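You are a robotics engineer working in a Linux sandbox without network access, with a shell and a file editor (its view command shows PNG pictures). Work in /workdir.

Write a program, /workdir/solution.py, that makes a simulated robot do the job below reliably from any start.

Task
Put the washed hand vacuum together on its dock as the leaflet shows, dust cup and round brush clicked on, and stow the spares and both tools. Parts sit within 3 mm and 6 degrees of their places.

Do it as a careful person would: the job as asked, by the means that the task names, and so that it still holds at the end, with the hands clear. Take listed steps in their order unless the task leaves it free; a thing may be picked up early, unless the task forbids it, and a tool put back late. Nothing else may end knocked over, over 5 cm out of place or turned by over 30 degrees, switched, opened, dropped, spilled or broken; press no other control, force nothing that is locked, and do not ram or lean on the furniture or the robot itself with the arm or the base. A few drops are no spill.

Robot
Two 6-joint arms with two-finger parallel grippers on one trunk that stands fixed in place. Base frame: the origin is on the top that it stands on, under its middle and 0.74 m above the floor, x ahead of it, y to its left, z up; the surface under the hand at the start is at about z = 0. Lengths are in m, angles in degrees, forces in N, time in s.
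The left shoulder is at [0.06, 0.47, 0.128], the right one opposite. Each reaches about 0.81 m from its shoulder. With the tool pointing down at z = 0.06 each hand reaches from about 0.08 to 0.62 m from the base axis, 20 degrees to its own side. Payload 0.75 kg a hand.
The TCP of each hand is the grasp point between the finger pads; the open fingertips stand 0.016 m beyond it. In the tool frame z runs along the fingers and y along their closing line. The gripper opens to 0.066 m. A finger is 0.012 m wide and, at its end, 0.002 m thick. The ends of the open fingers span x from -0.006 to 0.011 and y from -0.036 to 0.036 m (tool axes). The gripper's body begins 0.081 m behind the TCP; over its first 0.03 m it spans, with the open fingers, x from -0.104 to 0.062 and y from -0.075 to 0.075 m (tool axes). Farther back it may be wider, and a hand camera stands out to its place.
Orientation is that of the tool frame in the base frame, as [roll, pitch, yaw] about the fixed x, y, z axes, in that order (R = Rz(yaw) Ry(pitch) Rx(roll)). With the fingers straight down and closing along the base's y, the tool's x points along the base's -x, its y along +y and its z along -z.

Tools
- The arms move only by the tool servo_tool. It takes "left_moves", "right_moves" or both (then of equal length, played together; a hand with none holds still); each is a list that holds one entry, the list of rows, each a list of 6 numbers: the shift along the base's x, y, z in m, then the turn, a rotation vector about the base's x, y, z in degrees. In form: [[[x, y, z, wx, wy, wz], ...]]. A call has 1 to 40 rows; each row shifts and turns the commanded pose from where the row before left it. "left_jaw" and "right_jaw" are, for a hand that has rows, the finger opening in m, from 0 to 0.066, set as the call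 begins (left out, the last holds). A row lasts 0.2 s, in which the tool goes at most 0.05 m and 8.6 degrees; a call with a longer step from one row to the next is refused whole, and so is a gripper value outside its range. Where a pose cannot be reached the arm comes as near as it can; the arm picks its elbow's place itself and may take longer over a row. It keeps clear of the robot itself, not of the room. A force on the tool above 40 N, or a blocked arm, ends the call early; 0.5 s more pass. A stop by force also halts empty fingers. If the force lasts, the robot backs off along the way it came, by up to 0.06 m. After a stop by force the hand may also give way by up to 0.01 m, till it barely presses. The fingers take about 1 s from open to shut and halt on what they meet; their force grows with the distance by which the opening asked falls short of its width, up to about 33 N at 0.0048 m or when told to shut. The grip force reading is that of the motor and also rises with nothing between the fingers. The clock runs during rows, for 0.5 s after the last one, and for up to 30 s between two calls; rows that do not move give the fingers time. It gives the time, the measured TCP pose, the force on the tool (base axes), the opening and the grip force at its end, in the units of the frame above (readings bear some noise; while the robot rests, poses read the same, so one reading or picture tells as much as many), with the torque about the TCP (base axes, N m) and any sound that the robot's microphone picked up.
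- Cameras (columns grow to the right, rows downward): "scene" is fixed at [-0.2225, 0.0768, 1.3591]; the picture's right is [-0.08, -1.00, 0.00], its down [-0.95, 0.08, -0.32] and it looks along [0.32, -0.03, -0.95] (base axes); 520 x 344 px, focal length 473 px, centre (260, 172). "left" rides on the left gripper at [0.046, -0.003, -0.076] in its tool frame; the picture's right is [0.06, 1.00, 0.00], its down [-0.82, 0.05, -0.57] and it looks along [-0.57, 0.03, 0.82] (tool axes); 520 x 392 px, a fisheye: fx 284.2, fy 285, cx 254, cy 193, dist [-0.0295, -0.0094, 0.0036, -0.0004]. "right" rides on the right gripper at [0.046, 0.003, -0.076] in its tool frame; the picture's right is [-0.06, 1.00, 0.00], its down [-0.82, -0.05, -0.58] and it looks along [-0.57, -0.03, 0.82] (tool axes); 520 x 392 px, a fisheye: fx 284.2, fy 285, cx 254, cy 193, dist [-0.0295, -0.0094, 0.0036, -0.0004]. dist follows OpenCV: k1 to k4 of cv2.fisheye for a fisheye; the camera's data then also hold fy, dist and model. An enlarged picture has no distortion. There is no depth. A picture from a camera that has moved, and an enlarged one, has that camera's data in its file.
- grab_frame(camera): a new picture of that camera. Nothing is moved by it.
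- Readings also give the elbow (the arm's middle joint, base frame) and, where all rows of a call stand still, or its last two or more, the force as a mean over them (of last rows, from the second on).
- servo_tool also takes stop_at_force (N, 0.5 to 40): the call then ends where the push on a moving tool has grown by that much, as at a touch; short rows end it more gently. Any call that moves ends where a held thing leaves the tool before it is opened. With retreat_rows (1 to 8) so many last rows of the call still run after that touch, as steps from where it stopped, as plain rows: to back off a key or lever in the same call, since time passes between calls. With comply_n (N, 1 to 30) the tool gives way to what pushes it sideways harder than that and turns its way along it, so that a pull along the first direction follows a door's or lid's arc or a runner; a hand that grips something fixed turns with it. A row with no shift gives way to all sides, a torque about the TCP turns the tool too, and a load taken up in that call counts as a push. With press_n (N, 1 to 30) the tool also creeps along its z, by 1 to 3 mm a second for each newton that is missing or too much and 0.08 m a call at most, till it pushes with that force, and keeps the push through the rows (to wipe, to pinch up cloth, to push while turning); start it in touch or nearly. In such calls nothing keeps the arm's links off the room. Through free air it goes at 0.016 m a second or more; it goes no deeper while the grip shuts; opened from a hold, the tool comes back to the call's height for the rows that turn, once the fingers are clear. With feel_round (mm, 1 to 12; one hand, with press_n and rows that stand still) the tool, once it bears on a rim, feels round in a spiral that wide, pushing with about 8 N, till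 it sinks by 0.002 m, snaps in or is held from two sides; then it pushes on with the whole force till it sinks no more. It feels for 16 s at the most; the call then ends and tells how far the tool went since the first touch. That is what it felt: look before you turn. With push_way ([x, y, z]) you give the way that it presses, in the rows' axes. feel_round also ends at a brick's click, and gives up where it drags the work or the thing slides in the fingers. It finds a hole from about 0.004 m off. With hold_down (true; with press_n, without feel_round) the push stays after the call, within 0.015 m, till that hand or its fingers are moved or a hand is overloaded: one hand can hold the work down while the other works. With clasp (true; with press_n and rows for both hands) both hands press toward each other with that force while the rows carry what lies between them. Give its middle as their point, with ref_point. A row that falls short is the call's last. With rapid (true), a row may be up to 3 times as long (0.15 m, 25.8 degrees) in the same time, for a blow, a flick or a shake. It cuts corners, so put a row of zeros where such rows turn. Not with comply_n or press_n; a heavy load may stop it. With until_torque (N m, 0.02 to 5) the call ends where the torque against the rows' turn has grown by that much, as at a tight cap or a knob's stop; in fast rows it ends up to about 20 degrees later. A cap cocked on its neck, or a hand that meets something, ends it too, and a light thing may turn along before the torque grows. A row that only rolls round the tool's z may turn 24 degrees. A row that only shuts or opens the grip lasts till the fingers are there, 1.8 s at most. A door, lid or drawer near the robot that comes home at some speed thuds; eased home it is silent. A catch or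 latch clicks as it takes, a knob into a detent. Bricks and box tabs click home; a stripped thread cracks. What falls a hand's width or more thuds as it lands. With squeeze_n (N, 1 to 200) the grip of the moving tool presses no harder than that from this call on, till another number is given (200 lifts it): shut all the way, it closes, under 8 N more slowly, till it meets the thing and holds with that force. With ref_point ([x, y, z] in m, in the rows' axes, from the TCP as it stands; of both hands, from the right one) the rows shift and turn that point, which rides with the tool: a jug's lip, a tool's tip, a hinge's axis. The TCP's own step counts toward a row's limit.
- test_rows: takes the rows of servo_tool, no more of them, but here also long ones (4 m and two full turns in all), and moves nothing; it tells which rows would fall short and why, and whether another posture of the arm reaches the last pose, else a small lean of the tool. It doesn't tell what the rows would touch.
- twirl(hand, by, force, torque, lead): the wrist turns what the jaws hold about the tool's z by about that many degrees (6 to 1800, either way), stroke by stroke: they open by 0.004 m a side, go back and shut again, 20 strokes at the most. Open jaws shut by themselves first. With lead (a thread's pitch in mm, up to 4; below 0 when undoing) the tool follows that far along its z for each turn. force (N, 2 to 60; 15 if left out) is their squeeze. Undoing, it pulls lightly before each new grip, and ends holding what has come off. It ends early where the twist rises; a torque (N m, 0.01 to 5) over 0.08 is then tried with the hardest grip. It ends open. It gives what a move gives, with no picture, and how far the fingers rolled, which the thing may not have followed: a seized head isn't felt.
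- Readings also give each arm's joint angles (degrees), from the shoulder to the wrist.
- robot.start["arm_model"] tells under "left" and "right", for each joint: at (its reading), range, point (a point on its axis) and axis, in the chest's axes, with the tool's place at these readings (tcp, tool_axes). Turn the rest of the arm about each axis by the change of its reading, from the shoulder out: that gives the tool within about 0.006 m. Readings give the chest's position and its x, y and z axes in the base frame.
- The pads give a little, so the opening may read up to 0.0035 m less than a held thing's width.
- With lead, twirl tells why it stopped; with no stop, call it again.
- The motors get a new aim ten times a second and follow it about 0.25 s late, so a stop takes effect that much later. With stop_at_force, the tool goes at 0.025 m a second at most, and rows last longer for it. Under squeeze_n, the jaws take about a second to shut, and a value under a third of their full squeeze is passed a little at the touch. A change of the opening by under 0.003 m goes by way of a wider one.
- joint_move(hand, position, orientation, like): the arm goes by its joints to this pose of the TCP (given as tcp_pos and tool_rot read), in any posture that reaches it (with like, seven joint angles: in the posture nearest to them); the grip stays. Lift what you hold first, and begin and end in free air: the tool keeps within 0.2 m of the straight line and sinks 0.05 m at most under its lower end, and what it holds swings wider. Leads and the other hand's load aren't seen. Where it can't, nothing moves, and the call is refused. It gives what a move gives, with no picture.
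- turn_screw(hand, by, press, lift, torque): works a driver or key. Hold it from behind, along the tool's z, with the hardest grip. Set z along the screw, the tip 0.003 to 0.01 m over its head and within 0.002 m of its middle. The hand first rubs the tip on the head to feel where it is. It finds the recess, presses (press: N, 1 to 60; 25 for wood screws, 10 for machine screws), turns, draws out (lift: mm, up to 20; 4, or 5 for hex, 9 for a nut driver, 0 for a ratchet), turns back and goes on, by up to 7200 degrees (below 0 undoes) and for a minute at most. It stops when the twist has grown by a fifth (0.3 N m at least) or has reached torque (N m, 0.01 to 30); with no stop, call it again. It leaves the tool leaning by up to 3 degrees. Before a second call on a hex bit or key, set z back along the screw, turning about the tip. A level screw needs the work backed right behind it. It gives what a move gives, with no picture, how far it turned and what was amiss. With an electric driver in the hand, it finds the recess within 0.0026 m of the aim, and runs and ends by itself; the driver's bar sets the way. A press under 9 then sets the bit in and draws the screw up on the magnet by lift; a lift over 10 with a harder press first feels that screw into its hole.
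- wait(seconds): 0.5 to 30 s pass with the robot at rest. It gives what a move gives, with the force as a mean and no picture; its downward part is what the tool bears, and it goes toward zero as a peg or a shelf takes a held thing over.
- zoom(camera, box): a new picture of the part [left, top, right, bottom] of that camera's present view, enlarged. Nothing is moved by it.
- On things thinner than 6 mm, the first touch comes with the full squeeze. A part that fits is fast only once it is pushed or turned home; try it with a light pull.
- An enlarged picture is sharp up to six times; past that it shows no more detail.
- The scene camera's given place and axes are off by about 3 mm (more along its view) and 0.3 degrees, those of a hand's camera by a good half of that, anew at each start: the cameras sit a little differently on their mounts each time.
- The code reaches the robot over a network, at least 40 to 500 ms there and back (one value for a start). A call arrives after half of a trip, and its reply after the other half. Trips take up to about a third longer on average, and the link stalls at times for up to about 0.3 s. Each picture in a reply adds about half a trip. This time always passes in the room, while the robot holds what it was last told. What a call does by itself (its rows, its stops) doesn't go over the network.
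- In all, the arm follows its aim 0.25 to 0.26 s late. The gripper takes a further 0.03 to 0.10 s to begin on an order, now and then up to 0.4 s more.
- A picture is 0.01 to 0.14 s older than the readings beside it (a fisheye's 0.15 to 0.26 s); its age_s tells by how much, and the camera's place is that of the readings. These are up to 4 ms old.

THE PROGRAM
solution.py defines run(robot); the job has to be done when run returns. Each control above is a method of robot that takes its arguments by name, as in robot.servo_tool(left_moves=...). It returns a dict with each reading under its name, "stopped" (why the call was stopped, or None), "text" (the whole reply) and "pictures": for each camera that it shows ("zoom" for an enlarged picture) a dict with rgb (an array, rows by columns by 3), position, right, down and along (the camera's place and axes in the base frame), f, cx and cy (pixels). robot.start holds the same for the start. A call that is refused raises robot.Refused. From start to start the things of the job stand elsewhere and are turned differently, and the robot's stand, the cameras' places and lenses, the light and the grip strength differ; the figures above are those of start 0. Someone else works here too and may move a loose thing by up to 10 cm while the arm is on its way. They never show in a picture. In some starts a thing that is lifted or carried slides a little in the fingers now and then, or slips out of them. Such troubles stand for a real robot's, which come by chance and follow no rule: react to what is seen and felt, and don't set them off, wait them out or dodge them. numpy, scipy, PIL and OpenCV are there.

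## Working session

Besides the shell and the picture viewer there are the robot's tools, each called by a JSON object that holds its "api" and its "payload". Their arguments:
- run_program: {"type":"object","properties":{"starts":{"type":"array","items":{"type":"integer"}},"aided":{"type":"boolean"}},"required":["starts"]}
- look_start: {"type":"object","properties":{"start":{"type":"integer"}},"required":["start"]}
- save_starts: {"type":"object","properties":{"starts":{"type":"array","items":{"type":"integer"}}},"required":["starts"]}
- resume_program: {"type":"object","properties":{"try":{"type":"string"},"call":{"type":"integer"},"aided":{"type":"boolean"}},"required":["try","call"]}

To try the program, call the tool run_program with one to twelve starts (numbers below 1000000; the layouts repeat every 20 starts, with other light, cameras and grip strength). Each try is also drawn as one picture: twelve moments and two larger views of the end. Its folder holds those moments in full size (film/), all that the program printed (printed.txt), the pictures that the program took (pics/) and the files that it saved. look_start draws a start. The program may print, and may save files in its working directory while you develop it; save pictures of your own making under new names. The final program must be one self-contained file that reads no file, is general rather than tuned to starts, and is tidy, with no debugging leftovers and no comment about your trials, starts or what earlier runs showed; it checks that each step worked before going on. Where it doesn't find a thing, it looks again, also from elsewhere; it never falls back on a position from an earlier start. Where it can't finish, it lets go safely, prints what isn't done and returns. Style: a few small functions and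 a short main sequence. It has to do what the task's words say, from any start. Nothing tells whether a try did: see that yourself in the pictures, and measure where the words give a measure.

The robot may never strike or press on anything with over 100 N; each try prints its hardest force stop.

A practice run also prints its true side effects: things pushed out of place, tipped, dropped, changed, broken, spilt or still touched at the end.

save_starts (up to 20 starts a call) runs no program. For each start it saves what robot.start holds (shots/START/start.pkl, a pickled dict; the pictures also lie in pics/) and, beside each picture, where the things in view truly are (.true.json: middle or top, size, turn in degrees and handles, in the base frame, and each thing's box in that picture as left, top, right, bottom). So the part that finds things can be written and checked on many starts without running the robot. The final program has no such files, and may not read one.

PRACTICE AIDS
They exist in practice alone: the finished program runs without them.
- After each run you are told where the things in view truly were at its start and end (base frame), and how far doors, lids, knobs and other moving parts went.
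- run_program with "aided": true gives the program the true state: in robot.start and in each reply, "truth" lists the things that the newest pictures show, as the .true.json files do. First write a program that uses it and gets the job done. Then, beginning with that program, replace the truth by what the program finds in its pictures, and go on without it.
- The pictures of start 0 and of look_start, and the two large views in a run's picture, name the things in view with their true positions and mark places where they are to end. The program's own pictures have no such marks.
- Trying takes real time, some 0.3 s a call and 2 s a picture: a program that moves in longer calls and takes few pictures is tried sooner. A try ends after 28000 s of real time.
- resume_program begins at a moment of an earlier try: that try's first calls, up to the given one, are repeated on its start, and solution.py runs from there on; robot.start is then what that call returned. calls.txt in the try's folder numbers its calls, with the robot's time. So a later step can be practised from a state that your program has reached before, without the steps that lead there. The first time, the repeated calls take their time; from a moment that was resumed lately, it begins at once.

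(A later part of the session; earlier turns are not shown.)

```bash
cd /workdir/dev; cat src/a_geom.py src/b_shapes.py
```

```text
from collections import namedtuple
from contextlib import suppress
from itertools import product

import cv2
import numpy as np
from scipy.spatial.distance import cdist
from scipy.spatial.transform import Rotation

MM = 0.001
DEG = np.pi / 180
UP = np.array([0.0, 0.0, 1.0])


# ---------------------------------------------------------------- poses

def pose(shift=(0, 0, 0), turn=(0, 0, 0)):
    """A 4x4 pose from a position and a rotation vector."""
    T = np.eye(4)
    T[:3, :3] = cv2.Rodrigues(np.asarray(turn, float))[0]
    T[:3, 3] = shift
    return T


def turned(degrees):
    return pose(turn=UP * degrees * DEG)


def inv(T):
    return np.linalg.inv(T)


def carry(T, points):
    return points @ T[:3, :3].T + T[:3, 3]


def turn_of(T):
    return Rotation.from_matrix(T[:3, :3]).as_rotvec()


def moved(T, step):
    """T shifted by step[:3] and turned about its own origin by step[3:], in base axes."""
    out = pose(turn=step[3:]) @ T if len(step) > 3 else T.copy()
    out[:3, 3] = T[:3, 3] + step[:3]
    return out


def step_between(A, B):
    return np.r_[B[:3, 3] - A[:3, 3], turn_of(B @ inv(A))]


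def norm(v):
    return np.sqrt(np.einsum('...i,...i', v, v))


def unit(v):
    return v / (norm(v)[..., None] + 1e-12)


def yaw_of(T):
    return np.arctan2(T[1, 0], T[0, 0])


def lean_of(T):
    return np.arccos(np.clip(T[2, 2], -1, 1))


# ---------------------------------------------------------------- shapes

# Log brightness, warmth and greenness of each surface, and how much they vary.
COLOURS = {
    'wood': [(0.03, 0.5, 0.02), (0.28, 0.085, 0.04)],
    'white': [(0.5, 0.17, 0.01), (0.35, 0.1, 0.04)],
    'grey': [(-0.05, 0.13, 0), (0.3, 0.08, 0.04)],
    'black': [(-0.85, 0.17, 0), (0.28, 0.17, 0.05)],
    'steel': [(0.2, 0.22, 0.01), (0.45, 0.13, 0.04)],
    'smoke': [(-0.16, 0.23, 0.02), (0.2, 0.09, 0.04)],
    'copper': [(-0.2, 0.7, -0.02), (0.35, 0.22, 0.05)],
    'orange': [(0, 1.25, 0.03), (0.3, 0.2, 0.06)],
    'red': [(-0.1, 1, -0.36), (0.3, 0.2, 0.09)],
    'blue': [(-0.25, -0.43, -0.07), (0.35, 0.15, 0.05)],
    'green': [(-0.25, -0.03, 0.5), (0.35, 0.15, 0.1)],
    'felt': [(-0.3, 0, 0.21), (0.25, 0.12, 0.055)],
    'print': [(0.35, 0.14, 0.01), (0.6, 0.1, 0.04)],
    'drab': [(-0.3, 0.1, 0), (1.2, 0.25, 0.06)],
}


def outline(z, half_x, half_y, corner):
    """48 points round a rounded rectangle; a circle if all three sizes are equal."""
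    angle = (np.arange(48) + 0.5) * np.pi / 24
    way = np.c_[np.cos(angle), np.sin(angle)]
    return np.c_[np.sign(way) * [half_x - corner, half_y - corner] + corner * way, np.full(48, z)]


def section(row):
    """(z, radius) or (z, half x, half y, corner radius) in mm, as four numbers in m."""
    sizes = [v for v in row if not isinstance(v, str)]
    return np.array(sizes if len(sizes) == 4 else sizes + sizes[1:] * 2, float) * MM


def edge_samples(start, end, side_a, side_b, sharp, spacing):
    """Rows of (point, direction, the normals to both sides, sharpness) along line pieces."""
    run = np.r_[0, np.cumsum(norm(end - start))]
    spots = np.interp(np.arange(spacing / 2, run[-1] - 1e-9, spacing), run, np.arange(len(run)))
    piece, along = spots.astype(int), (end - start)[spots.astype(int)]
    return np.c_[start[piece] + (spots - piece)[:, None] * along, unit(along), side_a[piece], side_b[piece],
                 np.full(len(piece), sharp)]


def side_gap(x, y, half_x, half_y, corner):
    dx, dy = abs(x) - half_x + corner, abs(y) - half_y + corner
    return np.hypot(dx.clip(0), dy.clip(0)) + np.maximum(dx, dy).clip(None, 0) - corner


class Solid:
    """A stack of sections. A section that names a colour shows as an edge, with that colour
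    above it. Marks are patches on the two end faces; a bore runs from its section to the top;
    a shell shows no underside."""

    def __init__(self, rows, marks=(), bore=None, shell=False, spacing=2.03):
        self.rows, self.shell = np.array([section(row) for row in rows]), shell
        self.inward, self.bore = None, bore and section(bore)
        self.edges = self.find_edges(rows, marks, spacing * MM)
        self.skin = self.find_skin(rows, marks, 1.3 * spacing * MM)

    def at(self, shift, turn=(0, 0, 0)):
        """Shift and turn the solid within its shape, in mm and degrees."""
        T = pose(np.array(shift) * MM, np.array(turn) * DEG)
        self.inward, turning = inv(T), T[:3, :3].T
        self.edges[:, :3], self.skin[:, :3] = carry(T, self.edges[:, :3]), carry(T, self.skin[:, :3])
        self.edges[:, 3:12] = self.edges[:, 3:12] @ np.kron(np.eye(3), turning)
        self.skin[:, 5:] = self.skin[:, 5:] @ turning
        return self

    def find_edges(self, rows, marks, spacing):
        rings = np.array([outline(*row) for row in self.rows])
        after = np.roll(rings, -1, axis=1)
        top = np.tile(UP, (48, 1))
        walls = unit(np.cross(after[:-1] - rings[1:], after[1:] - rings[:-1]))
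        faces = [-top * (not self.shell), *walls, top]
        edges = [edge_samples(rings[i], after[i], faces[i], faces[i + 1], isinstance(row[-1], str), spacing)
                 for i, row in enumerate(rows)]
        edges += [edge_samples(rings[i], rings[i + 1], wall, np.roll(wall, 1, axis=0), 0, spacing)
                  for i, wall in enumerate(walls)]
        for x, row in marks:
            ring, face = outline(*section(row)) + [x * MM, 0, 0], top if row[0] else faces[0]
            edges.append(edge_samples(ring, np.roll(ring, -1, axis=0), face, face, 1, spacing))
        return np.vstack(edges)

    def find_skin(self, rows, marks, spacing):
        """Rows of (point, radius, colour number, normal) of spots that cover the surface."""
        half = np.array([*self.rows[:, 1:3].max(axis=0), self.rows[-1, 0] / 2])
        grid = np.stack(np.meshgrid(*[-np.arange(-h, h + spacing, spacing) for h in half]), axis=-1).reshape(-1, 3)
        grid += UP * half
        near = grid[abs(self.gap(grid)) < spacing / 2]
        normals = unit(np.array([self.gap(near + d) - self.gap(near - d) for d in np.eye(3) * spacing / 2]).T)
        points = near - normals * self.gap(near)[:, None]
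        colour = np.zeros(len(points))
        for row in rows:
            if row[-1] in COLOURS:
                colour[points[:, 2] > (row[0] - 0.1) * MM] = list(COLOURS).index(row[-1])
        for x, row in marks:
            inside = side_gap(points[:, 0] - x * MM, points[:, 1], *section(row)[1:]) < 0
            colour[inside & (abs(points[:, 2] - row[0] * MM) < MM)] = list(COLOURS).index(row[-1])
        return np.c_[points, np.full(len(points), spacing), colour, normals]

    def gap(self, points):
        """About how far points lie outside the solid (below 0: inside)."""
        x, y, z = np.moveaxis(points if self.inward is None else carry(self.inward, points), -1, 0)
        side = side_gap(x, y, *(np.interp(z, self.rows[:, 0], self.rows[:, i]) for i in (1, 2, 3)))
        above = np.maximum(z - self.rows[-1, 0], self.rows[0, 0] - z)
        gap = np.hypot(side.clip(0), above.clip(0)) + np.maximum(side, above).clip(None, 0)
        if self.bore is None:
            return gap
        return np.maximum(gap, np.minimum(z - self.bore[0], -side_gap(x, y, *self.bore[1:])))


class Shape:
    def __init__(self, *solids, clear=False):
        self.solids, self.clear = solids, clear
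        self.edges = np.vstack([solid.edges for solid in solids])
        self.skin = np.random.default_rng(0).permutation(np.vstack([solid.skin for solid in solids]))
        self.height = self.edges[:, 2].max()
        self.middle = UP * self.height / 2
        self.radius = norm(self.edges[:, :2]).max()
        self.reach = np.hypot(self.radius, self.height / 2)
        self.round = bool(np.all(solids[0].rows[:, 1] == solids[0].rows[:, 2]))

    def gap(self, points):
        return np.min([solid.gap(points) for solid in self.solids], axis=0)

    def hides(self, points, eye, margin):
        """Which points the shape hides from an eye (all in its own frame)."""
        ray = unit(eye - points)
        to_middle = self.middle - points
        nearest = np.sum(to_middle * ray, axis=1)
        ball = self.reach + abs(margin)
        half = np.sqrt((ball ** 2 - norm(to_middle) ** 2 + nearest ** 2).clip(0))
        first, last = (nearest - half).clip(MM), np.minimum(nearest + half, norm(eye - points))
        hidden = last > first
        if hidden.any():
            depth = np.linspace(first[hidden], last[hidden], 32)[..., None]
            hidden[hidden] = self.gap(points[hidden] + depth * ray[hidden]).min(axis=0) < margin
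        return hidden

    def seen_edges(self, eye):
        """Points and directions of the lines that the shape shows to an eye in its own frame."""
        E = self.edges
        ray = eye - E[:, :3]
        front_a, front_b = np.sum(ray * E[:, 6:9], axis=1) > 0, np.sum(ray * E[:, 9:12], axis=1) > 0
        E = E[(front_a != front_b) | (E[:, 12] > 0) & (front_a | self.clear)]
        if not self.clear:
            E = E[~self.hides(E[:, :3], eye, -0.15 * MM)]
        return E[:, :3], E[:, 3:6]


PEG = [(32, 11, 'grey'), (50, 11), (52, 10, 'grey')]
SOCKET = (0, (0, 12, 'black'))
SHAPES = {
    'dock': Shape(Solid([(0, 147.5, 52.5, 10.5, 'black'), (8.5, 147.5, 52.5, 10.5),
                         (8.51, 150, 55, 12.3, 'white'), (32, 150, 55, 12.3, 'white')],
                        [(-122, (32, 15.8, 'black')), (-66, (32, 20.8, 15.8, 0.1, 'black')),
                         (0, (32, 23.3, 'black'))], spacing=4),
                  Solid(PEG).at([64, 0, 0]), Solid(PEG).at([116, 0, 0])),
    'motor': Shape(Solid([(0, 19.7, 'white'), (4, 22.5), (66, 22.5), (88.5, 27), (114, 27, 'copper'),
                          (121, 27, 'white'), (125, 27), (125.01, 22.5), (131, 22.5), (133, 21.1)],
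                         [(0, (133, 14.1, 'white'))], bore=(109, 13.5))),
    'disc': Shape(Solid([(0, 11, 'green'), (1.2, 12.4), (10.9, 12.4), (12.1, 11.2)], [(0, (12.3, 10.15, 'felt'))])),
    'filter': Shape(Solid([(0, 11.2, 'orange'), (2, 12.7), (12, 12.7), (12.01, 14.9), (16, 14.9, 'white'),
                           (50, 14.9, 'orange'), (53, 14.9), (55, 13)])),
    'guard': Shape(Solid([(0, 19.6, 'steel'), (48.8, 19.6), (52, 17, 'steel')], [(0, (0, 19, 'wood'))], shell=True)),
    'cup': Shape(Solid([(0, 27.6, 'smoke'), (6.2, 27.6, 'smoke'), (6.21, 27), (68, 27), (77, 23.5), (85, 11.2),
                        (103, 11.2), (105, 10)]), clear=True),
    'brush': Shape(Solid([(0, 15.5, 'black'), (22.2, 15.5, 'copper'), (26.4, 15.5, 'black'), (34, 20.5),
                          (41.5, 20.3), (56, 22)])),
    'battery': Shape(Solid([(0, 18.4, 13.4, 0.5, 'black'), (1.5, 20, 15, 2), (52, 20, 15, 2, 'red'),
                            (60.5, 20, 15, 2.5), (62, 18.5, 13.5, 1)])),
    'crevice': Shape(Solid([(0, 15.4, 'grey'), (26, 15.4), (46, 13.6, 7, 4.5), (115, 12, 5, 3, 'grey')],
                           [SOCKET, (0, (115.1, 10, 3, 0.1, 'black'))])),
    'upholstery': Shape(Solid([(0, 15.4, 'blue'), (26, 15.4), (50, 10, 28, 6.5), (60, 8, 28, 1.5, 'blue')],
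                              [SOCKET, (0, (60.1, 7.9, 26, 0.1, 'black'))])),
}
```

```bash
cd /workdir/dev; cat src/c_view.py src/d_arm.py
```

```text
# ---------------------------------------------------------------- pictures

class View:
    """A picture with its camera; frame is the camera's pose (x right, y down, z ahead)."""

    def __init__(self, picture):
        self.rgb = picture['rgb'].astype(np.float32)
        self.frame = np.eye(4)
        self.frame[:3, :3] = Rotation.from_matrix(
            np.array([picture[axis] for axis in ('right', 'down', 'along')]).T).as_matrix()
        self.frame[:3, 3] = picture['position']
        self.focal = np.array([picture['f'], picture.get('fy', picture['f'])])
        self.centre = np.array([picture['cx'], picture['cy']]) - 0.5
        self.fisheye = picture['dist'] if picture.get('model') == 'fisheye' else None
        self.free = np.zeros(self.rgb.shape[:2], np.float32)
        self.free[3:-3, 3:-3] = 1
        if self.fisheye is not None:
            rows, columns = np.indices(self.free.shape)
            self.free *= np.hypot(columns - self.centre[0], rows - self.centre[1]) < 0.96 * self.focal[0]
        self.blockers, self.balls = [], np.zeros((0, 4))
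        self.tone = cv2.GaussianBlur(self.rgb + 25, (0, 0), 0.8)

    def project(self, points):
        x, y, z = np.moveaxis(carry(inv(self.frame), points), -1, 0)
        if self.fisheye is None:
            scale = 1 / z.clip(1e-3)
        else:
            off = np.hypot(x, y) + 1e-9
            angle = np.arctan2(off, z)
            scale = angle * np.polyval([*self.fisheye[::-1], 1], angle.clip(0, 1.6) ** 2) / off
        return np.stack([x * scale, y * scale], axis=-1) * self.focal + self.centre

    def lines(self, points, directions):
        """Pixels of edge points, and the way across the edge at each."""
        pixels = self.project(points)
        along = unit(self.project(points + 1e-4 * directions) - pixels)
        return pixels, along[..., ::-1] * [1, -1]

    def box(self, points):
        """The part of the picture to enlarge so that it shows the points."""
        pixels, size = self.project(points), np.array(self.free.shape[::-1])
        form = size if self.fisheye is None else size[[1, 1]]
        half = form * np.clip((np.ptp(pixels, axis=0) / form).max(), 1 / 6, 1) / 2
        middle = np.clip((pixels.min(axis=0) + pixels.max(axis=0)) / 2, half, size - half)
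        return np.round(np.r_[middle - half, middle + half]).astype(int).tolist()


def snap(robot, camera, box=None):
    if box is None:
        return View(robot.grab_frame(camera=camera)['pictures'][camera])
    return View(robot.zoom(camera=camera, box=box)['pictures']['zoom'])


def around(T, radius, low, high):
    """Points on two rings about a pose's z axis."""
    return carry(T, np.vstack([outline(z, radius, radius, radius)[::4] for z in (low, high)]))


def sample(image, pixels):
    flat = pixels.reshape(-1, 2).astype(np.float32)
    grid = np.resize(flat, (len(flat) // 1000 + 1, 1000, 2))
    values = cv2.remap(image, grid, None, cv2.INTER_LINEAR, borderMode=cv2.BORDER_REPLICATE)
    return values.reshape(-1, *image.shape[2:])[:len(flat)].reshape(pixels.shape[:-1] + image.shape[2:])


def in_sight(eye, points, solids, balls):
    """Which points are hidden neither by solids (shape, pose) nor by balls."""
    ray, to_ball = points - eye, balls[:, :3] - eye
    along = np.clip(unit(ray) @ to_ball.T, 0, norm(ray)[:, None])
    seen = np.all(norm(to_ball - along[..., None] * unit(ray)[:, None]) > balls[:, 3], axis=1)
    for shape, T in solids:
        if not shape.clear:
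            seen[seen] = ~shape.hides(carry(inv(T), points[seen]), carry(inv(T), eye), 0.8 * MM)
    return seen


def edges_in_view(view, things, T, others=()):
    """The visible edge points and directions of things (shape, pose) that ride on pose T."""
    eye = view.frame[:3, 3]
    placed = [(shape, T @ place) for shape, place in things]
    others = [*others, *[(shape, view.frame @ place) for shape, place in view.blockers]]
    found = []
    for i, (shape, place) in enumerate(placed):
        points, directions = shape.seen_edges(carry(inv(place), eye))
        points, directions = carry(place, points), directions @ place[:3, :3].T
        found.append(np.c_[points, directions][in_sight(eye, points, placed[:i] + placed[i + 1:] + others, view.balls)])
    found = np.vstack(found)
    return found[:, :3], found[:, 3:]


def edge_peaks(view, pixels, across, reach):
    """For each edge point, how clear an edge lies at each half pixel across it, and just where."""
    steps = np.arange(-reach - 1.5, reach + 1.75, 0.5)
    spots = pixels[:, None] + steps[:, None] * across[:, None]
    along = (across[:, ::-1] * [1, -1])[:, None]
    tone = sum(sample(view.tone, spots + k * along) for k in (-1.5, 0, 1.5)) / 3
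    change = tone[:, 4:] - tone[:, :-4]
    grey = change.mean(axis=-1)
    slope = np.hypot(grey, 2 * norm(change - grey[..., None]))
    before, here, after = slope[:, :-2], slope[:, 1:-1], slope[:, 2:]
    peak = (here > before) & (here >= after) & (sample(view.free, spots[:, 3:-3]) > 0.99)
    offsets = steps[3:-3] + 0.25 * peak * (after - before) / (2 * here - before - after + 1e-9)
    contrast = here / tone[:, 3:-3].mean(axis=-1)
    return peak * contrast ** 2 / (contrast ** 2 + 0.06 ** 2) * (1 + contrast.clip(0, 0.5)) / 1.5, offsets


def pixel_rates(view, points, across, origin):
    """How far edge points go across themselves for each of the six small motions of their body."""
    base = view.project(points)
    slope = np.stack([np.sum((view.project(points + 1e-5 * axis) - base) * across, axis=1) / 1e-5
                      for axis in np.eye(3)], axis=1)
    return np.c_[slope, np.cross(points - origin, slope)]


class Fit:
    def __init__(self, T, score, spread, count):
        self.T, self.score, self.spread, self.count = T, score, spread, count


def fit_edges(view, things, T, guess, doubt, others, widths):
    """Draw pose T onto the picture's edges. doubt is the covariance of the guess."""
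    stiffness = np.linalg.inv(doubt)
    for width in widths:
        points, directions = edges_in_view(view, things, T, others)
        pixels, across = view.lines(points, directions)
        inside = sample(view.free, pixels) > 0.99
        if inside.sum() < 15:
            return Fit(guess, 0, doubt, 0)
        points, pixels, across = points[inside], pixels[inside], across[inside]
        clear, offsets = edge_peaks(view, pixels, across, np.ceil(2.5 * width + 1))
        rates = pixel_rates(view, points, across, T[:3, 3])
        to_guess, step, each = step_between(T, guess), np.zeros(6), np.arange(len(points))
        for _ in range(5):
            pull = clear * np.exp(-0.5 * ((offsets - (rates @ step)[:, None]) / width) ** 2)
            best = pull.argmax(axis=1)
            weighted = rates.T * pull[each, best] / (1.5 * width) ** 2
            spread = np.linalg.inv(weighted @ rates + stiffness)
            step = spread @ (weighted @ offsets[each, best] + stiffness @ to_guess)
        T = moved(T, step)
    return Fit(T, pull[each, best].mean(), spread, len(points))


def likely_starts(view, things, guess, doubt, others, count):
    """Poses near the guess at which the outline lies on edges, by shifting it over the picture."""
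    points, directions = edges_in_view(view, things, guess, others)
    pixels, across = view.lines(points, directions)
    inside = np.flatnonzero(sample(view.free, pixels) > 0.99)
    if len(inside) < 15:
        return [guess]
    inside = inside[::len(inside) // 150 + 1]
    points, pixels, across = points[inside], pixels[inside], across[inside]
    flow = np.array([pixel_rates(view, points, axis, guess[:3, 3]).mean(axis=0) for axis in np.eye(2)])
    scatter = flow @ doubt @ flow.T
    to_step = doubt @ flow.T @ np.linalg.inv(scatter)
    reach = int(np.clip(3 * np.sqrt(scatter.diagonal().max()), 4, 70))
    side = np.arange(-reach, reach + 1, 2)
    shifts = np.stack(np.meshgrid(side, side), axis=-1)
    clear, _ = edge_peaks(view, pixels, across, 2 * reach)
    clear = cv2.GaussianBlur(cv2.dilate(clear, np.ones((1, 7))), (9, 1), 2)
    rates = pixel_rates(view, points, across, guess[:3, 3]) @ to_step
    column = np.round(2 * shifts @ rates.T).astype(int) + clear.shape[1] // 2
    score = clear[np.arange(len(points)), column.clip(0, clear.shape[1] - 1)].mean(axis=-1)
    score -= 0.005 * np.sum(shifts @ np.linalg.inv(scatter) * shifts, axis=-1)
    peaks = score == cv2.dilate(score, np.ones((3, 3)))
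    order = np.argsort(-score[peaks])[:count]
    return [moved(guess, to_step @ shift) for shift in shifts[peaks][order]]


def locate(view, things, guess, doubt, others=(), tries=4, widths=(4, 2, 1.2, 0.8)):
    """The best fit of things near a guess."""
    def merit(fit):
        off = step_between(guess, fit.T)
        return fit.score - 0.004 * off @ np.linalg.solve(doubt, off)

    starts = likely_starts(view, things, guess, doubt, others, tries)
    return max((fit_edges(view, things, T, guess, doubt, others, widths) for T in starts), key=merit)


def doubt_of(side, height, lean, yaw):
    """A covariance from standard deviations in mm and degrees."""
    return np.diag(np.array([side * MM, side * MM, height * MM, lean * DEG, lean * DEG, yaw * DEG]) ** 2)


# ---------------------------------------------------------------- arms

OPEN = 66 * MM
PAD = np.array([2.5, 0, 8]) * MM
FINGER_ROWS = [(0, 5.4, 0.6, 0.05), (50, 16.2, 9.2, 0.05)]
FINGER_END = Shape(Solid(FINGER_ROWS, spacing=1))
FINGER = Shape(Solid(FINGER_ROWS + [(59, 18, 11, 0.05), (68, 27, 12, 0.05), (78, 28, 12, 0.05),
                                    (95, 19, 12, 0.05)]))

# An arm's errors: of the six joint readings, of its foot's place, and a rest at the tool (shift and
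# turn) that holds only near the present posture.
ERROR_MEAN = np.r_[0, 0.25 * DEG, np.zeros(6), 3.5 * MM, np.zeros(6)]
ERROR_DOUBT = np.diag(np.r_[np.array([1, 0.4, 0.4, 3.2, 1.4, 2.7]) * DEG,
                            np.array([8, 8, 2, 2, 2, 2]) * MM, np.full(3, 0.6 * DEG)] ** 2)
REST = np.arange(15) >= 9


class Trouble(Exception):
    """A step did not work out; lost is a thing whose place is no longer known."""

    def __init__(self, message, lost=None):
        super().__init__(message)
        self.lost = lost


class Slip(Trouble):
    """The held part has left the fingers."""


def gripper_balls(opening):
    """Balls (x, y, z, radius) that fill the hand, in the tool frame; the fingers come first."""
    finger = [(3, 1, 13, 3.5), (4, 3, 5, 5), (5, 4.5, -4, 6), (6, 7, -15, 8), (7, 10, -28, 11),
              (9, 14, -42, 13), (18, 17, -57, 14), (8, 18, -70, 14)]
    balls = [(2.5 + i * x, j * (y + opening / MM / 2), z, r)
             for x, y, z, r in finger for i in (-1, 1) for j in (-1, 1)]
    balls += [(x, y, -90, 17) for x in (-6, 11) for y in np.linspace(-65, 65, 8)]
    balls += [(-3, 0, z, 37) for z in range(-118, -205, -28)]
    balls += [(54, 0, -82, 13), (35, 0, -86, 9), (-50, 0, -128, 22)]
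    balls += [(x, y, z, 22) for x, z in ((-72, -127), (-93, -121)) for y in (-8, 8)]
    return np.array(balls) * MM


def about(axis, angles):
    return Rotation.from_euler(axis, angles).as_matrix()


def lever(arm):
    """Turns a small motion of a body into the same motion told for a point that lies arm farther."""
    return np.block([[np.eye(3), np.cross(arm, np.eye(3))], [np.zeros((3, 3)), np.eye(3)]])


def doubt_moved(doubt, arm):
    return lever(arm) @ doubt @ lever(arm).T


def give(q):
    """How far the joints sag under the arm's weight, and how far friction holds them back."""
    upper, fore, hand = np.sin(np.cumsum(q[[1, 2, 4]]))
    weight = np.array([0, 0.6 * upper + 0.4 * fore + 0.1 * hand, fore + 0.25 * hand, 0, hand, 0])
    return (weight * [0, 1.8, 0.35, 0, 0.3, 0] * DEG,
            (abs(weight) * [0, 0.95, 0, 0, 0, 0] + [0.16, 0.45, 0.45, 0.1, 0.17, 0.15]) * DEG)


class Arm:
    """One arm. It keeps track of how its true pose differs from the readings (error, doubt),
    of the joint angles that its motors are told (aim) and of how far they fall short (trim).
    It is adrift while the aim is only roughly known, as after a move that was cut short."""

    def __init__(self, robot, name, team):
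        self.robot, self.name, self.team = robot, name, team
        model = robot.start['arm_model'][name]
        joints = np.array([*model['point'][1:6:2], model['tcp']])
        self.shoulder = joints[0] + robot.start['chest position']
        self.lengths = norm(np.diff(joints, axis=0))
        self.error, self.doubt = ERROR_MEAN, ERROR_DOUBT.copy()
        self.load = self.grip = self.first_grip = self.held_width = self.empty_trim = None
        self.clicked, self.adrift, self.free_height = False, False, 0
        self.read(robot.start)
        self.aim, self.trim = self.q - give(self.q)[0] / 2, np.array([0, 0.4, 0, 0, 0, 0]) * DEG
        zero = (self.q - np.delete(model['at'], 2) * DEG) * [0, 1, 1, 0, 0, 0]
        self.low, self.high = np.delete(model['range'], 2, axis=0).T * DEG + zero
        self.low[[2, 4]] = 12 * DEG, 6 * DEG
        self.lens = View(robot.start['pictures'][name])
        self.mount = self.find_mount(self.lens)
        self.lens.frame = self.mount @ inv(self.reading) @ self.lens.frame

    def read(self, reply):
        self.reading = pose(reply[self.name + '_tcp_pos'])
        self.reading[:3, :3] = about('xyz', np.array(reply[self.name + '_tool_rot']) * DEG)
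        self.q = self.solve(self.reading[None])[0]
        self.opening = reply[self.name + '_opening']
        self.force = np.array(reply[self.name + '_wrist_force'])  #D
        self.place_tool()

    def place_tool(self):
        self.tool = self.posture(self.q[None])[0][0]
        if self.load:
            self.load.T = self.tool @ self.grip

    @property
    def other(self):
        return self.team[self is self.team[0]]

    def fingers(self, shape):
        return [(shape, pose([PAD[0], side * (self.opening / 2 + 0.6 * MM), 16 * MM],
                             [np.pi + side * 11.8 * DEG, 0, 0])) for side in (1, -1)]

    def find_mount(self, view):
        """How far the camera sits off its given place on the tool, from where it sees the fingers."""
        fit = locate(view, self.fingers(FINGER_END), self.reading, doubt_of(2, 2, 0.15, 0.15), tries=2)
        return inv(fit.T) @ self.reading if fit.score > 0.35 else np.eye(4)

    def look(self, at=None):
        """A picture from the hand; if points are given, one that is enlarged to show them."""
        view = snap(self.robot, self.name, None if at is None else self.lens.box(carry(inv(self.tool), at)))
        view.frame = self.tool @ self.mount @ inv(self.reading) @ view.frame
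        view.blockers = [(shape, inv(view.frame) @ self.tool @ place) for shape, place in self.fingers(FINGER)]
        view.balls = self.other.body()
        return view

    def rates(self, T):
        """How a pose that rides on the tool changes with each of the arm's errors."""
        poses = self.posture(self.q + 1e-5 * np.eye(6))[0]
        joints = np.array([step_between(self.tool, S) for S in poses]).T / 1e-5
        return lever((T - self.tool)[:3, 3]) @ np.c_[joints, np.eye(6, 3), np.eye(6)]

    def doubt_at(self, T):
        return self.rates(T) @ self.doubt @ self.rates(T).T

    def loosen(self, T, doubt):
        self.doubt[9:, 9:] += doubt_moved(doubt, (self.tool - T)[:3, 3])

    def correct(self, seeming, true, doubt):
        """Take in that what seemed to this arm to have one pose truly has another, within a doubt."""
        before, tool = self.doubt_at(true), true @ inv(seeming) @ self.tool
        gain = self.doubt @ self.rates(true).T @ inv(before)
        self.doubt = self.doubt - gain @ (before - doubt) @ gain.T
        self.error = self.error + gain @ step_between(seeming, true)
        self.place_tool()
        self.error[REST] += step_between(self.tool, tool)
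        self.place_tool()

    def solve(self, poses):
        """Joint angles for read poses; a pose out of reach gets a straight elbow."""
        upper, fore, hand = self.lengths
        wrist = poses[:, :3, 3] - hand * poses[:, :3, 2] - self.shoulder
        waist = np.arctan2(wrist[:, 1], wrist[:, 0])
        elbow = np.arccos(np.clip((norm(wrist) ** 2 - upper ** 2 - fore ** 2) / (2 * upper * fore), -1, 1))
        lift = (np.arctan2(norm(wrist[:, :2]), wrist[:, 2])
                - np.arctan2(fore * np.sin(elbow), upper + fore * np.cos(elbow)))
        M = about('ZY', np.c_[waist, lift + elbow]).transpose(0, 2, 1) @ poses[:, :3, :3]
        return np.c_[waist, lift, elbow, np.arctan2(M[:, 1, 2], M[:, 0, 2]),
                     np.arccos(M[:, 2, 2].clip(-1, 1)), np.arctan2(M[:, 2, 1], -M[:, 2, 0])]

    def joints_for(self, poses):
        """Joint readings for true poses."""
        poses = np.array(poses)
        poses[:, :3, :3] = pose(turn=-self.error[12:])[:3, :3] @ poses[:, :3, :3]
        poses[:, :3, 3] -= self.error[6:9] + self.error[9:12]
        return self.solve(poses) - self.error[:6]

    def forward(self, q):
        """Read poses, elbows and wrists for rows of joint angles."""
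        upper, fore, hand = self.lengths
        elbow = self.shoulder + upper * about('ZY', q[:, :2])[:, :, 2]
        forearm = about('ZY', np.c_[q[:, 0], q[:, 1] + q[:, 2]])
        wrist = elbow + fore * forearm[:, :, 2]
        poses = np.tile(np.eye(4), (len(q), 1, 1))
        poses[:, :3, :3] = forearm @ about('ZYZ', q[:, 3:])
        poses[:, :3, 3] = wrist + hand * poses[:, :3, 2]
        return poses, elbow, wrist

    def posture(self, q):
        """True poses, elbows and wrists for rows of joint readings."""
        poses, elbow, wrist = self.forward(q + self.error[:6])
        shift = self.error[6:9] + self.error[9:12]
        poses[:, :3, :3] = pose(turn=self.error[12:])[:3, :3] @ poses[:, :3, :3]
        poses[:, :3, 3] += shift
        return poses, elbow + shift, wrist + shift

    def leeway(self, q):
        return np.minimum(q - self.low, self.high - q).min(axis=1)

    def balls(self, q, hand):
        """For rows of joint angles, the balls of the hand given and those that fill the forearm."""
        poses, elbow, wrist = self.posture(q)
        centres = np.hstack([hand[:, :3] @ poses[:, :3, :3].transpose(0, 2, 1) + poses[:, None, :3, 3],
                             wrist[:, None] + np.linspace(0.1, 1, 8)[:, None] * (elbow - wrist)[:, None]])
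        radii = np.r_[hand[:, 3], [0.04] * 3, [0.058] * 3, [0.07] * 2]
        return np.dstack([centres, np.tile(radii, (len(q), 1))])

    def body(self):
        """Balls that fill the whole arm as it stands."""
        upper = about('ZY', self.q[:2] - [0, 11.3 * DEG])[:, 2] * np.linspace(0.02, 0.3, 15)[:, None]
        return np.vstack([self.balls(self.q[None], gripper_balls(self.opening))[0],
                          np.c_[self.shoulder + upper, [0.05] * 3 + [0.037] * 9 + [0.052] * 3]])

    def send(self, rows, **options):
        """One call of the servo."""
        before = self.q
        reply = self.robot.servo_tool(**{self.name + '_moves': [np.round(rows, 6).tolist()]}, **options)
        for arm in self.team:
            arm.read(reply)
            arm.clicked |= 'snap' in str(reply.get('heard'))
        kept = np.exp(-abs(self.q - before).max() / (40 * DEG) * REST)
        self.error = self.error * kept
        self.doubt = self.doubt * np.outer(kept, kept) + ERROR_DOUBT * (1 - kept ** 2)
        self.place_tool()
        reply['short'] = bool(reply['stopped']) or 'out of reach' in reply['text']
        if reply['short']:
            self.aim, self.adrift = self.q - give(self.q)[0] + self.trim, True
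        if self.load and (self.opening < 0.7 * self.held_width or 'left the tool' in str(reply['stopped'])):
            part = self.unload()
            self.set_jaw(self.held_width)
            raise Slip(f'the {part.kind} slipped out of the fingers', part)
        return reply

    def load_with(self, part):
        self.grip = self.first_grip = inv(self.tool) @ part.T
        self.load, self.held_width, self.empty_trim, self.clicked = part, self.opening, self.trim, False

    def unload(self):
        part, self.load, self.trim = self.load, None, self.empty_trim
        return part

    def drive(self, aims, rest=1, **options):
        """Tell the motors a series of joint angles, then rest for some rows."""
        rows = np.vstack([rows_through(self.forward(np.array([self.aim, *aims]))[0]), np.zeros((rest, 6))])
        self.aim = aims[-1]
        for first in range(0, len(rows), 40):
            reply = self.send(rows[first:first + 40], **options)
            if reply['short']:
                break
        return reply

    def follow(self, path, pace=25 * MM, free=True, **options):
        """Go along a path of joint angles, leading each joint by what it gives.
        In free air, what is left over at the end sets the trim or the aim right."""
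        path = np.vstack([self.q, path])
        size = np.maximum(norm(np.diff(self.forward(path)[0][:, :3, 3], axis=0)) / pace,
                          abs(np.diff(path, axis=0)).max(axis=1) / (8 * DEG))
        clock = np.r_[0, np.cumsum(size + 1e-9)]
        ticks = np.linspace(0, clock[-1], int(clock[-1]) + 2)
        path = np.array([np.interp(ticks, clock, joint) for joint in path.T]).T
        sag, band = give(self.q)
        side, aims = np.clip((self.aim - self.trim + sag - self.q) / band, -0.8, 0.8), []
        for before, q in zip(path, path[1:]):
            sag, band = give(q)
            side = np.clip(side + (q - before) / (0.05 * band + 0.04 * DEG), -1, 1)
            aims.append(q - sag + band * side + self.trim)
        reply = self.drive(aims, 3 if pace > 10 * MM else 1, **options)
        miss = path[-1] - self.q
        if free and reply['short'] and abs(miss).max() > DEG:
            raise Trouble('the arm fell short of its goal')
        if free and not reply['short']:
            if self.adrift or abs(miss).max() > 2 * DEG:
                self.aim, self.adrift = self.aim - miss, False
            else:
                self.trim = np.clip(self.trim + 0.3 * miss / max(1, abs(miss).max() / DEG), -3 * DEG, 3 * DEG)
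            log('follow', len(aims), step_between(self.forward(path[-1:])[0][0], self.reading) / [MM, MM, MM, DEG, DEG, DEG], self.trim / DEG, side[1:3])  #D
        return reply

    def line(self, start, end):
        """Joint angles along the straight way between two true poses."""
        step = step_between(start, end)
        count = int(max(norm(step[:3]) / (8 * MM), norm(step[3:]) / (4 * DEG))) + 1
        return self.joints_for([moved(start, step * (i + 1) / count) for i in range(count)])

    def go(self, T, pace=15 * MM, **options):
        path = self.line(self.tool, T)
        if self.leeway(path)[-1] < -5 * DEG or abs(np.diff([self.q, *path], axis=0)).max() > 1:
            raise Trouble('the pose is out of reach')
        return self.follow(path, pace, **options)

    def settle(self, T, within, tries=3, point=PAD):
        """Go to T till a point of the tool is within (sideways, up or down) of its place."""
        for _ in range(tries):
            miss = carry(T, point) - carry(self.tool, point)
            turn = norm(step_between(self.tool, T)[3:])
            if norm(miss[:2]) < within[0] and abs(miss[2]) < within[1] and turn < DEG:
                return
            self.go(T)

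    def retreat(self):
        """Back off from work that has failed: straight up with a part, else up and away."""
        way = UP if self.load else unit(UP - self.tool[:3, 2])
        rise, self.free_height = self.free_height - self.tool[2, 3], 0
        if rise > 12 * MM:
            self.go(moved(self.tool, way * rise / way[2]), 6 * MM)

    def set_jaw(self, opening):
        opening = float(min(opening, OPEN))
        for _ in range(3 if opening else 1):
            if abs(self.opening - opening) > 2 * MM:
                self.send(np.zeros((1, 6)), **{self.name + '_jaw': opening})


def rows_through(poses):
    """Servo rows that lead through poses."""
    rows = []
    for A, B in zip(poses, poses[1:]):
        row = step_between(A, B) / [1, 1, 1, DEG, DEG, DEG]
        count = int(max(norm(row[:3]) / 0.049, norm(row[3:]) / 8.5)) + 1
        rows += [row / count] * count
    return np.array(rows)
```

```bash
cd /workdir/dev; cat src/e_plan.py
```

```text
# ---------------------------------------------------------------- the table and ways across it

MAST = np.array([*[(-0.34 * (z - 90), 0, z, 28) for z in range(110, 530, 20)],
                 *[(-133, 0, z, 62) for z in range(560, 770, 40)]]) * MM
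MAST_FOOT = Shape(Solid([(0, 49, 'drab'), (48, 49), (65, 44), (68, 34), (105, 30)], spacing=3))
ARM_FOOT = Shape(Solid([(0, 105, 'drab'), (13, 105)], spacing=5),
                 Solid([(0, 67, 'drab'), (80, 57), (90, 45), (165, 45)], spacing=5),
                 Solid([(0, 70, 47, 15, 'drab'), (55, 70, 47, 15)], spacing=5).at([-132, 0, 0]))
LEAFLET = Shape(Solid([(0, 210, 149, 0.5, 'print'), (1.5, 210, 149, 0.5)], spacing=8).at([0, -25, 132], [62, 0, 0]),
                Solid([(0, 210, 94, 0.5, 'print'), (1.5, 210, 94, 0.5)], spacing=8))
LEAFLET.edges = LEAFLET.solids[0].edges
WALL_BEHIND = 0.11
STOCK = ['leaflet', 'dock', 'motor', 'battery', 'upholstery', 'filter', 'filter', 'disc', 'brush', 'cup',
         'crevice', 'guard']


class Thing:
    """A thing on the table. It is doubtful if it may rest in any way; step is the one that has
    seated it, merit tells how well the scene camera has shown it, and not_at where it is not."""

    def __init__(self, kind, T=None):
        self.kind, self.T, self.doubtful, self.step, self.merit, self.not_at = kind, T, False, None, 0, []
        self.shape = LEAFLET if kind == 'leaflet' else SHAPES[kind]

    @property
    def middle(self):
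        return carry(self.T, self.shape.middle)

    def bounds(self, margin):
        return around(self.T, self.shape.radius + margin, -margin, self.shape.height + margin)


class World:
    """The arms, the things whose places are known, those whose places are not, and the tool poses
    at which the present step has had a setback."""

    def __init__(self, robot):
        self.robot, self.things, self.lost, self.arms = robot, [], [Thing(kind) for kind in STOCK], []
        self.arms += [Arm(robot, name, self.arms) for name in ('left', 'right')]
        self.scene, self.tried = View(robot.start['pictures']['scene']), []

    def look(self, at=None):
        """A picture from the scene camera; if points are given, one that is enlarged to show them."""
        view = snap(self.robot, 'scene', None if at is None else self.scene.box(at))
        view.balls = np.vstack([MAST, *[arm.body() for arm in self.arms]])
        return view

    def put(self, thing, T):
        thing.T, thing.merit = T, 0
        if thing in self.lost:
            self.lost.remove(thing)
            self.things.append(thing)
        if thing.kind == 'dock':
            for part in self.seated():
                part.T = self.goal(part.step)

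    def accept(self, part, step):
        part.step, part.doubtful, self.tried = step, False, []
        self.put(part, self.goal(step))

    def lose(self, thing):
        if thing in self.things:
            self.things.remove(thing)
            self.lost = sorted([*self.lost, thing], key=lambda thing: STOCK.index(thing.kind))
            thing.doubtful, thing.step = thing.kind in GRIPS, None

    def one(self, kind):
        return next((thing for thing in self.things if thing.kind == kind), None)

    def standing(self):
        """The known things that no hand holds."""
        return [thing for thing in self.things if all(thing is not arm.load for arm in self.arms)]

    def seated(self):
        return [thing for step in STEPS for thing in self.things if thing.step is step]

    def open_steps(self):
        return [step for step in STEPS if all(thing.step is not step for thing in self.things)]

    def next_step(self):
        return next(iter(self.open_steps()), None)

    def goal(self, step):
        return self.one('dock').T @ pose([step.x * MM, 0, step.home * MM])

    def guides(self, step):
        return [self.one(kind) for kind in step.guides]

    def on_dock(self):
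        """The dock, and all that sits on it."""
        return [self.one('dock'), *self.seated()]

    def under(self, goal):
        """The seated parts that are in line with a goal, from the bottom up."""
        return [part for part in self.seated() if norm((part.T - goal)[:2, 3]) < 0.02]

    def placed(self, but=()):
        """Shapes and poses of all that stands on the table, the robot's feet included."""
        feet = [(ARM_FOOT, pose(arm.shoulder * [1, 1, 0])) for arm in self.arms]
        return [(thing.shape, thing.T) for thing in self.things if thing not in but] + feet + [(MAST_FOOT, pose())]

    def gaps(self, balls, but=(), more=np.zeros((0, 4))):
        """How far balls stay from the things, the wall, the robot's stand and more balls, up to 0.05 m."""
        flat = balls.reshape(-1, 4)
        centres, gap = flat[:, :3], flat[:, 3] + 0.05
        for shape, T in self.placed(but):
            near = norm(centres - carry(T, shape.middle)) < shape.reach + gap
            gap[near] = np.minimum(gap[near], shape.gap(carry(inv(T), centres[near])))
        if self.one('leaflet'):
            gap = np.minimum(gap, self.one('leaflet').T[0, 3] + WALL_BEHIND - centres[:, 0])
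        others = np.vstack([MAST, more])
        gap = np.minimum(gap, (cdist(centres, others[:, :3]) - others[:, 3]).min(axis=1))
        return (gap - flat[:, 3]).reshape(balls.shape[:-1])

    def room(self, arm, q, hand, but=()):
        """For rows of joint angles, how far each of the arm's balls stays from anything."""
        balls = arm.balls(q, hand)
        keep_out = np.vstack([arm.other.body() + [0, 0, 0, 15 * MM], [*arm.shoulder[:2], 0.04, 0.11]])
        return np.minimum(self.gaps(balls, but, keep_out), balls[..., 2] - balls[..., 3])

    def staleness(self, poses):
        """A cost for tool poses that are like those that have been tried in vain."""
        rows = [(np.reshape(some, (-1, 4, 4)) * [1, 1, 1, 10]).reshape(-1, 16) for some in (poses, self.tried)]
        return 4 * np.exp(-2 * cdist(*rows) ** 2).sum(axis=1)


def part_balls(shape):
    rows = shape.solids[0].rows
    heights = np.linspace(0.1, 0.9, 5) * shape.height
    reach = np.hypot(*(rows[:, 1:3] - rows[:, 3:]).T) + rows[:, 3]
    return np.c_[np.zeros((5, 2)), heights, np.interp(heights, rows[:, 0], reach) + 2 * MM]


def loaded_hand(arm):
    hand = gripper_balls(arm.opening)
    if arm.load is None:
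        return hand
    load = part_balls(arm.load.shape)
    return np.vstack([hand, np.c_[carry(arm.grip, load[:, :3]), load[:, 3]]])


def joint_line(a, b):
    return np.linspace(a, b, int(abs(b - a).max() / (2.5 * DEG)) + 2)[1:]


def ways_out(arm, T):
    """Short joint paths that lead from a pose up and back into freer air."""
    inward = unit((arm.shoulder - T[:3, 3]) * [1, 1, 0])
    shifts = [UP * 0.04, UP * 0.1, UP * 0.18, UP * 0.26, -0.06 * T[:3, 2], inward * 0.06 + UP * 0.04,
              inward * 0.1 + UP * 0.12, inward * 0.16 + UP * 0.22]
    here = arm.joints_for([T])
    ways = [np.vstack([here, arm.line(T, moved(T, shift))]) for shift in shifts]
    return [here] + [way for way in ways
                     if arm.leeway(way)[-1] > 0 and abs(np.diff(way, axis=0)).max() < 0.3]


def find_way(world, arm, goal):
    """A short joint path to a pose that keeps clear of everything."""
    hand = loaded_hand(arm)
    ends = np.vstack([arm.q, arm.joints_for([goal])])
    at_ends, room_at_ends = arm.balls(ends, hand), world.room(arm, ends, hand, [arm.load])

    def lack(path):
        away = norm(arm.balls(path, hand) - at_ends[:, None])
        wanted = (room_at_ends[:, None] - 3 * MM + 0.1 * away).min(axis=0).clip(None, 30 * MM)
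        return (wanted - world.room(arm, path, hand, [arm.load])).max()

    def length(path):
        return norm(np.diff(arm.forward(path)[0][:, :3, 3], axis=0)).sum()

    outs, ins = ([way for way in ways_out(arm, T) if lack(way) < 4 * MM] for T in (arm.tool, goal))
    paths = [np.vstack([a, joint_line(a[-1], b[-1]), b[::-1]]) for a in outs for b in ins]
    tried = []
    for path in sorted(paths, key=length):
        tried.append((lack(path), len(tried), path))
        if tried[-1][0] <= 0:
            break
    least, _, path = min(tried, default=(np.inf, 0, None))
    log('way', len(tried), len(paths), least / MM)  #D
    if least > 15 * MM:
        raise Trouble('there is no clear way')
    return path


def travel(world, arm, goal):
    """Go to a pose in free air. Its height is what the arm backs off to if its work there fails."""
    arm.free_height = 0
    arm.follow(find_way(world, arm, goal), 35 * MM)
    arm.free_height = goal[2, 3]


def park(world, arm):
    """Take an arm out to its side, where it hides little of the table."""
    arm.retreat()
    goal = pose(arm.shoulder * [1, 1, 0]) @ turned(12 * np.sign(arm.shoulder[1])) @ pose([0.38, 0, 0.23], [0, np.pi, 0])
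    if norm(step_between(arm.tool, goal)[:3]) > 0.04:
        travel(world, arm, moved(goal, UP * 0.05 * bool(arm.load)))


def park_both(world):
    for arm in sorted(world.arms, key=lambda arm: arm.tool[2, 3] - arm.free_height):
        park(world, arm)


def viewpoint(world, arm, points, but=(), distance=0.2, slope=25, side=0):
    """A tool pose from which the hand's camera has a free view of points."""
    middle = points.mean(axis=0)
    ahead = np.arctan2(*(middle - arm.shoulder)[1::-1]) + side * DEG
    options = list(product(range(-60, 61, 15), (-10, 0, 12, 25), (0, 0.04, 0.09), (-12, 0, 15)))
    poses = []
    for swing, steeper, farther, off in options:
        down = (slope + steeper) * DEG
        turn = pose(middle, UP * (ahead + swing * DEG))
        eye = (distance + farther) * np.array([-np.cos(down), 0, np.sin(down)])
        poses.append(turn @ pose(eye, [0, down + (125 - off) * DEG, 0]) @ pose(-arm.lens.frame[:3, 3]))
    q = arm.joints_for(poses)
    room = world.room(arm, q, gripper_balls(OPEN)).min(axis=1)
    cost = norm(np.array(options) / [50, 20, 0.06, 25]) ** 2 + ((0.04 - room).clip(0) / 0.012) ** 2
    cost += world.staleness(poses)
    cost[(room < 15 * MM) | (arm.leeway(q) < 10 * DEG)] = np.inf
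    best = (np.inf, None)
    for i in np.argsort(cost):
        if cost[i] < best[0]:
            seen = in_sight((poses[i] @ arm.lens.frame)[:3, 3], points, world.placed(but), arm.other.body())
            best = min(best, (cost[i] + 15 * (1 - seen.mean()), i))
    if best[1] is None:
        raise Trouble('there is no place to look from')
    log('viewpoint', options[best[1]], best[0], cost[best[1]])  #D
    return poses[best[1]]


# ---------------------------------------------------------------- grips

# For each part: (width, height of the pads, turn of the closing line or None for any, best tilt).
GRIPS = {
    'motor': [(54, 106, None, 10)],
    'disc': [(25, 15.5, None, 0)],
    'filter': [(30, 45, None, 20)],
    'guard': [(39, 39, None, 20)],
    'cup': [(22, 97, None, 10)],
    'brush': [(43, 45, None, 30)],
    'battery': [(30, 50, 0, 25), (40, 50, 90, 25)],
    'crevice': [(11, 95, 0, 20), (25, 95, 90, 20)],
    'upholstery': [(20, 52, 90, 20), (56, 55, 0, 20)],
}
LYING_GRIPS = {**GRIPS, 'motor': [(45, 58, None, 0)], 'disc': [(25, 12, None, 0)],
               'crevice': [(13, 65, 0, 0), (26, 65, 90, 0), (31, 20, None, 0)]}
Hold = namedtuple('Hold', 'cost arm width opening pose')


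def grip_pose(height, heading, tilt, roll=0):
    """The tool's pose on a part: the pads on its axis, the fingers leaning toward the heading."""
    return (pose(UP * height * MM) @ turned(heading) @ pose(turn=[0, np.pi - tilt * DEG, 0]) @ turned(roll)
            @ pose(-PAD))


def headings(turn):
    return range(0, 360, 15) if turn is None else (turn, turn + 180)


def backed_off(T, by=60 * MM):
    return moved(T, by * unit(UP - T[:3, 2]))


def pose_costs(world, arm, poses, opening, rise, but):
    """How awkward it is to work at each pose, to come down to it by rise and to back off from it."""
    costs = np.full(len(poses), np.inf)
    chosen = np.flatnonzero([T[2, 2] < -0.3 and abs(T[2, 1]) < 0.26 for T in poses])
    if not len(chosen):
        return costs
    q = arm.joints_for([S for T in np.array(poses)[chosen]
                        for S in (T, moved(T, UP * rise / 2), moved(T, UP * rise), backed_off(T))])
    leeway, q = arm.leeway(q).reshape(-1, 4).min(axis=1) / DEG, q.reshape(-1, 4, 6)
    usable = (leeway > 8) & (np.ptp(q, axis=1).max(axis=1) < 1)
    if not usable.any():
        return costs
    chosen, leeway, q = chosen[usable], leeway[usable], q[usable]
    gaps = world.room(arm, np.vstack(q), gripper_balls(min(opening, OPEN)), but).reshape(len(q), 4, -1).min(axis=1) / MM
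    clear = gaps.min(axis=1) > -2
    gaps[:, :24] += np.repeat([20, 18, 15, 11, 7, 3], 4)
    room = gaps.min(axis=1)
    twist = (abs(q[:, 0, 3]) + abs(q[:, 0, 5]) / 2) / DEG
    slant = np.array(poses)[chosen, 2, 1]
    cost = norm(np.c_[(25 - room).clip(0) / 8, (14 - room).clip(0) / 1.4, (35 - leeway).clip(0) / 14,
                      twist / 90, slant / 0.1]) ** 2
    costs[chosen] = np.where(clear & (room > 4), cost, np.inf)
    return costs + world.staleness(poses)


def holds(world, part, T, rise=40 * MM):
    """For each arm, grip and tilt, the easiest hold on an upright part that has pose T."""
    found = []
    for arm, (width, height, turn, easy), tilt in product(world.arms, GRIPS[part.kind], range(0, 71, 10)):
        poses = [grip_pose(height, heading, tilt) for heading in headings(turn)]
        cost = pose_costs(world, arm, [T @ G for G in poses], (width + 18) * MM, rise, [part, *world.under(T)])
        found.append(Hold(cost.min() + ((tilt - easy) / 28) ** 2, arm, width * MM, (width + 22) * MM,
                          poses[cost.argmin()]))
    return found


def best_pair(takes, puts):
    """The cost of the easiest way from one pose of a part to another, and the hold at each."""
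    take, put = min(zip(takes, puts), key=lambda pair: pair[0].cost + pair[1].cost)
    return take.cost + put.cost, take, put


def odd_grips(part):
    """Widths and tool poses for a part that rests in any way: near its top, near its foot, end to end."""
    shape, rows = part.shape, part.shape.solids[0].rows / MM
    length, turns = shape.height / MM, [None] if shape.round else [0, 90]
    for (width, height, turn, _), tilt in product(LYING_GRIPS[part.kind], range(0, 131, 10)):
        if tilt > 45 or length - height < 60:
            yield width, [grip_pose(height, heading, tilt) for heading in headings(turn)]
    for turn, tilt in product(turns, range(90, 181, 15)):
        height = min(14, length / 2)
        width = 2 * np.interp(height, rows[:, 0], rows[:, 1 if turn else 2])
        yield width, [grip_pose(height, heading, tilt) for heading in headings(turn)]
    if length < 63:
        yield length, [grip_pose(length / 2, heading, 90, roll) for heading in headings(None) for roll in (90, 270)]


def odd_holds(world, part):
    """The holds on a part that has fallen or stands awkwardly, with the fingertips kept off the ground."""
    ground, found = carry(part.T, part.shape.edges[:, :3])[:, 2].min(), []
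    tips = np.array([[-3, 0, 16], [8, 0, 16]]) * MM
    for arm, (width, grips), margin in product(world.arms, odd_grips(part), (22, 8)):
        poses = [part.T @ G for G in grips]
        poses = [moved(T, UP * max(0, ground + 3 * MM - carry(T, tips)[:, 2].min())) for T in poses]
        opening = min((width + margin) * MM, OPEN)
        cost = pose_costs(world, arm, poses, opening, 40 * MM, [part])
        found.append(Hold(cost.min() + 20 / (opening / MM - width), arm, width * MM, opening,
                          inv(part.T) @ poses[cost.argmin()]))
    return sorted((hold for hold in found if hold.cost < np.inf), key=lambda hold: hold.cost)


def free_spots(world, part, radius):
    """Points of the table with room for a part."""
    spots = np.array([(x, y, 0.03, radius) for x in np.arange(0.14, 0.5, 0.05) for y in np.arange(-0.3, 0.31, 0.06)])
    return spots[world.gaps(spots, [part]) > 35 * MM, :3] * [1, 1, 0]


def righting_costs(world, part, poses):
    """For poses of a lying part, how awkward it is to take it so that it can be stood up."""
    return np.min([pose_costs(world, arm, np.array(poses) @ grip_pose(height, heading, 60), (width + 22) * MM,
                              40 * MM, [part])
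                   for arm in world.arms for width, height, turn, _ in LYING_GRIPS[part.kind]
                   for heading in headings(turn)], axis=0)


def places_aside(world, arm, part, grip, width):
    """Costs and poses of the ways to put down a part that is held so; upright if it can be."""
    shape = part.shape
    for extra, sides in ((0, [(0, 0)]), (30, stable_sides(shape, 90)[1:-1]), (60, [(180, 0)])):
        rests = [rest.T @ turned(spin) for rest in rests_on(shape, sides)[::2]
                 for spin in headings(None if shape.round else 0)]
        rests = [T for T in rests if (T @ inv(grip))[2, 2] < -0.3 and abs((T @ inv(grip))[2, 1]) < 0.26]
        spots = free_spots(world, part, shape.reach if extra else shape.radius)
        poses = np.array([moved(T, spot) for T in rests[::len(rests) // 30 + 1] for spot in spots])
        costs = pose_costs(world, arm, [T @ inv(grip) for T in poses], width + 18 * MM, 35 * MM, [part])
        costs += [extra + norm(T[:2, 3] - [0.25, 0]) / 0.1 for T in poses]
        if np.isfinite(costs).any():
            best = np.argsort(costs)[:min(300, np.isfinite(costs).sum())]
            return costs[best], poses[best]
    return [np.inf], []
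```

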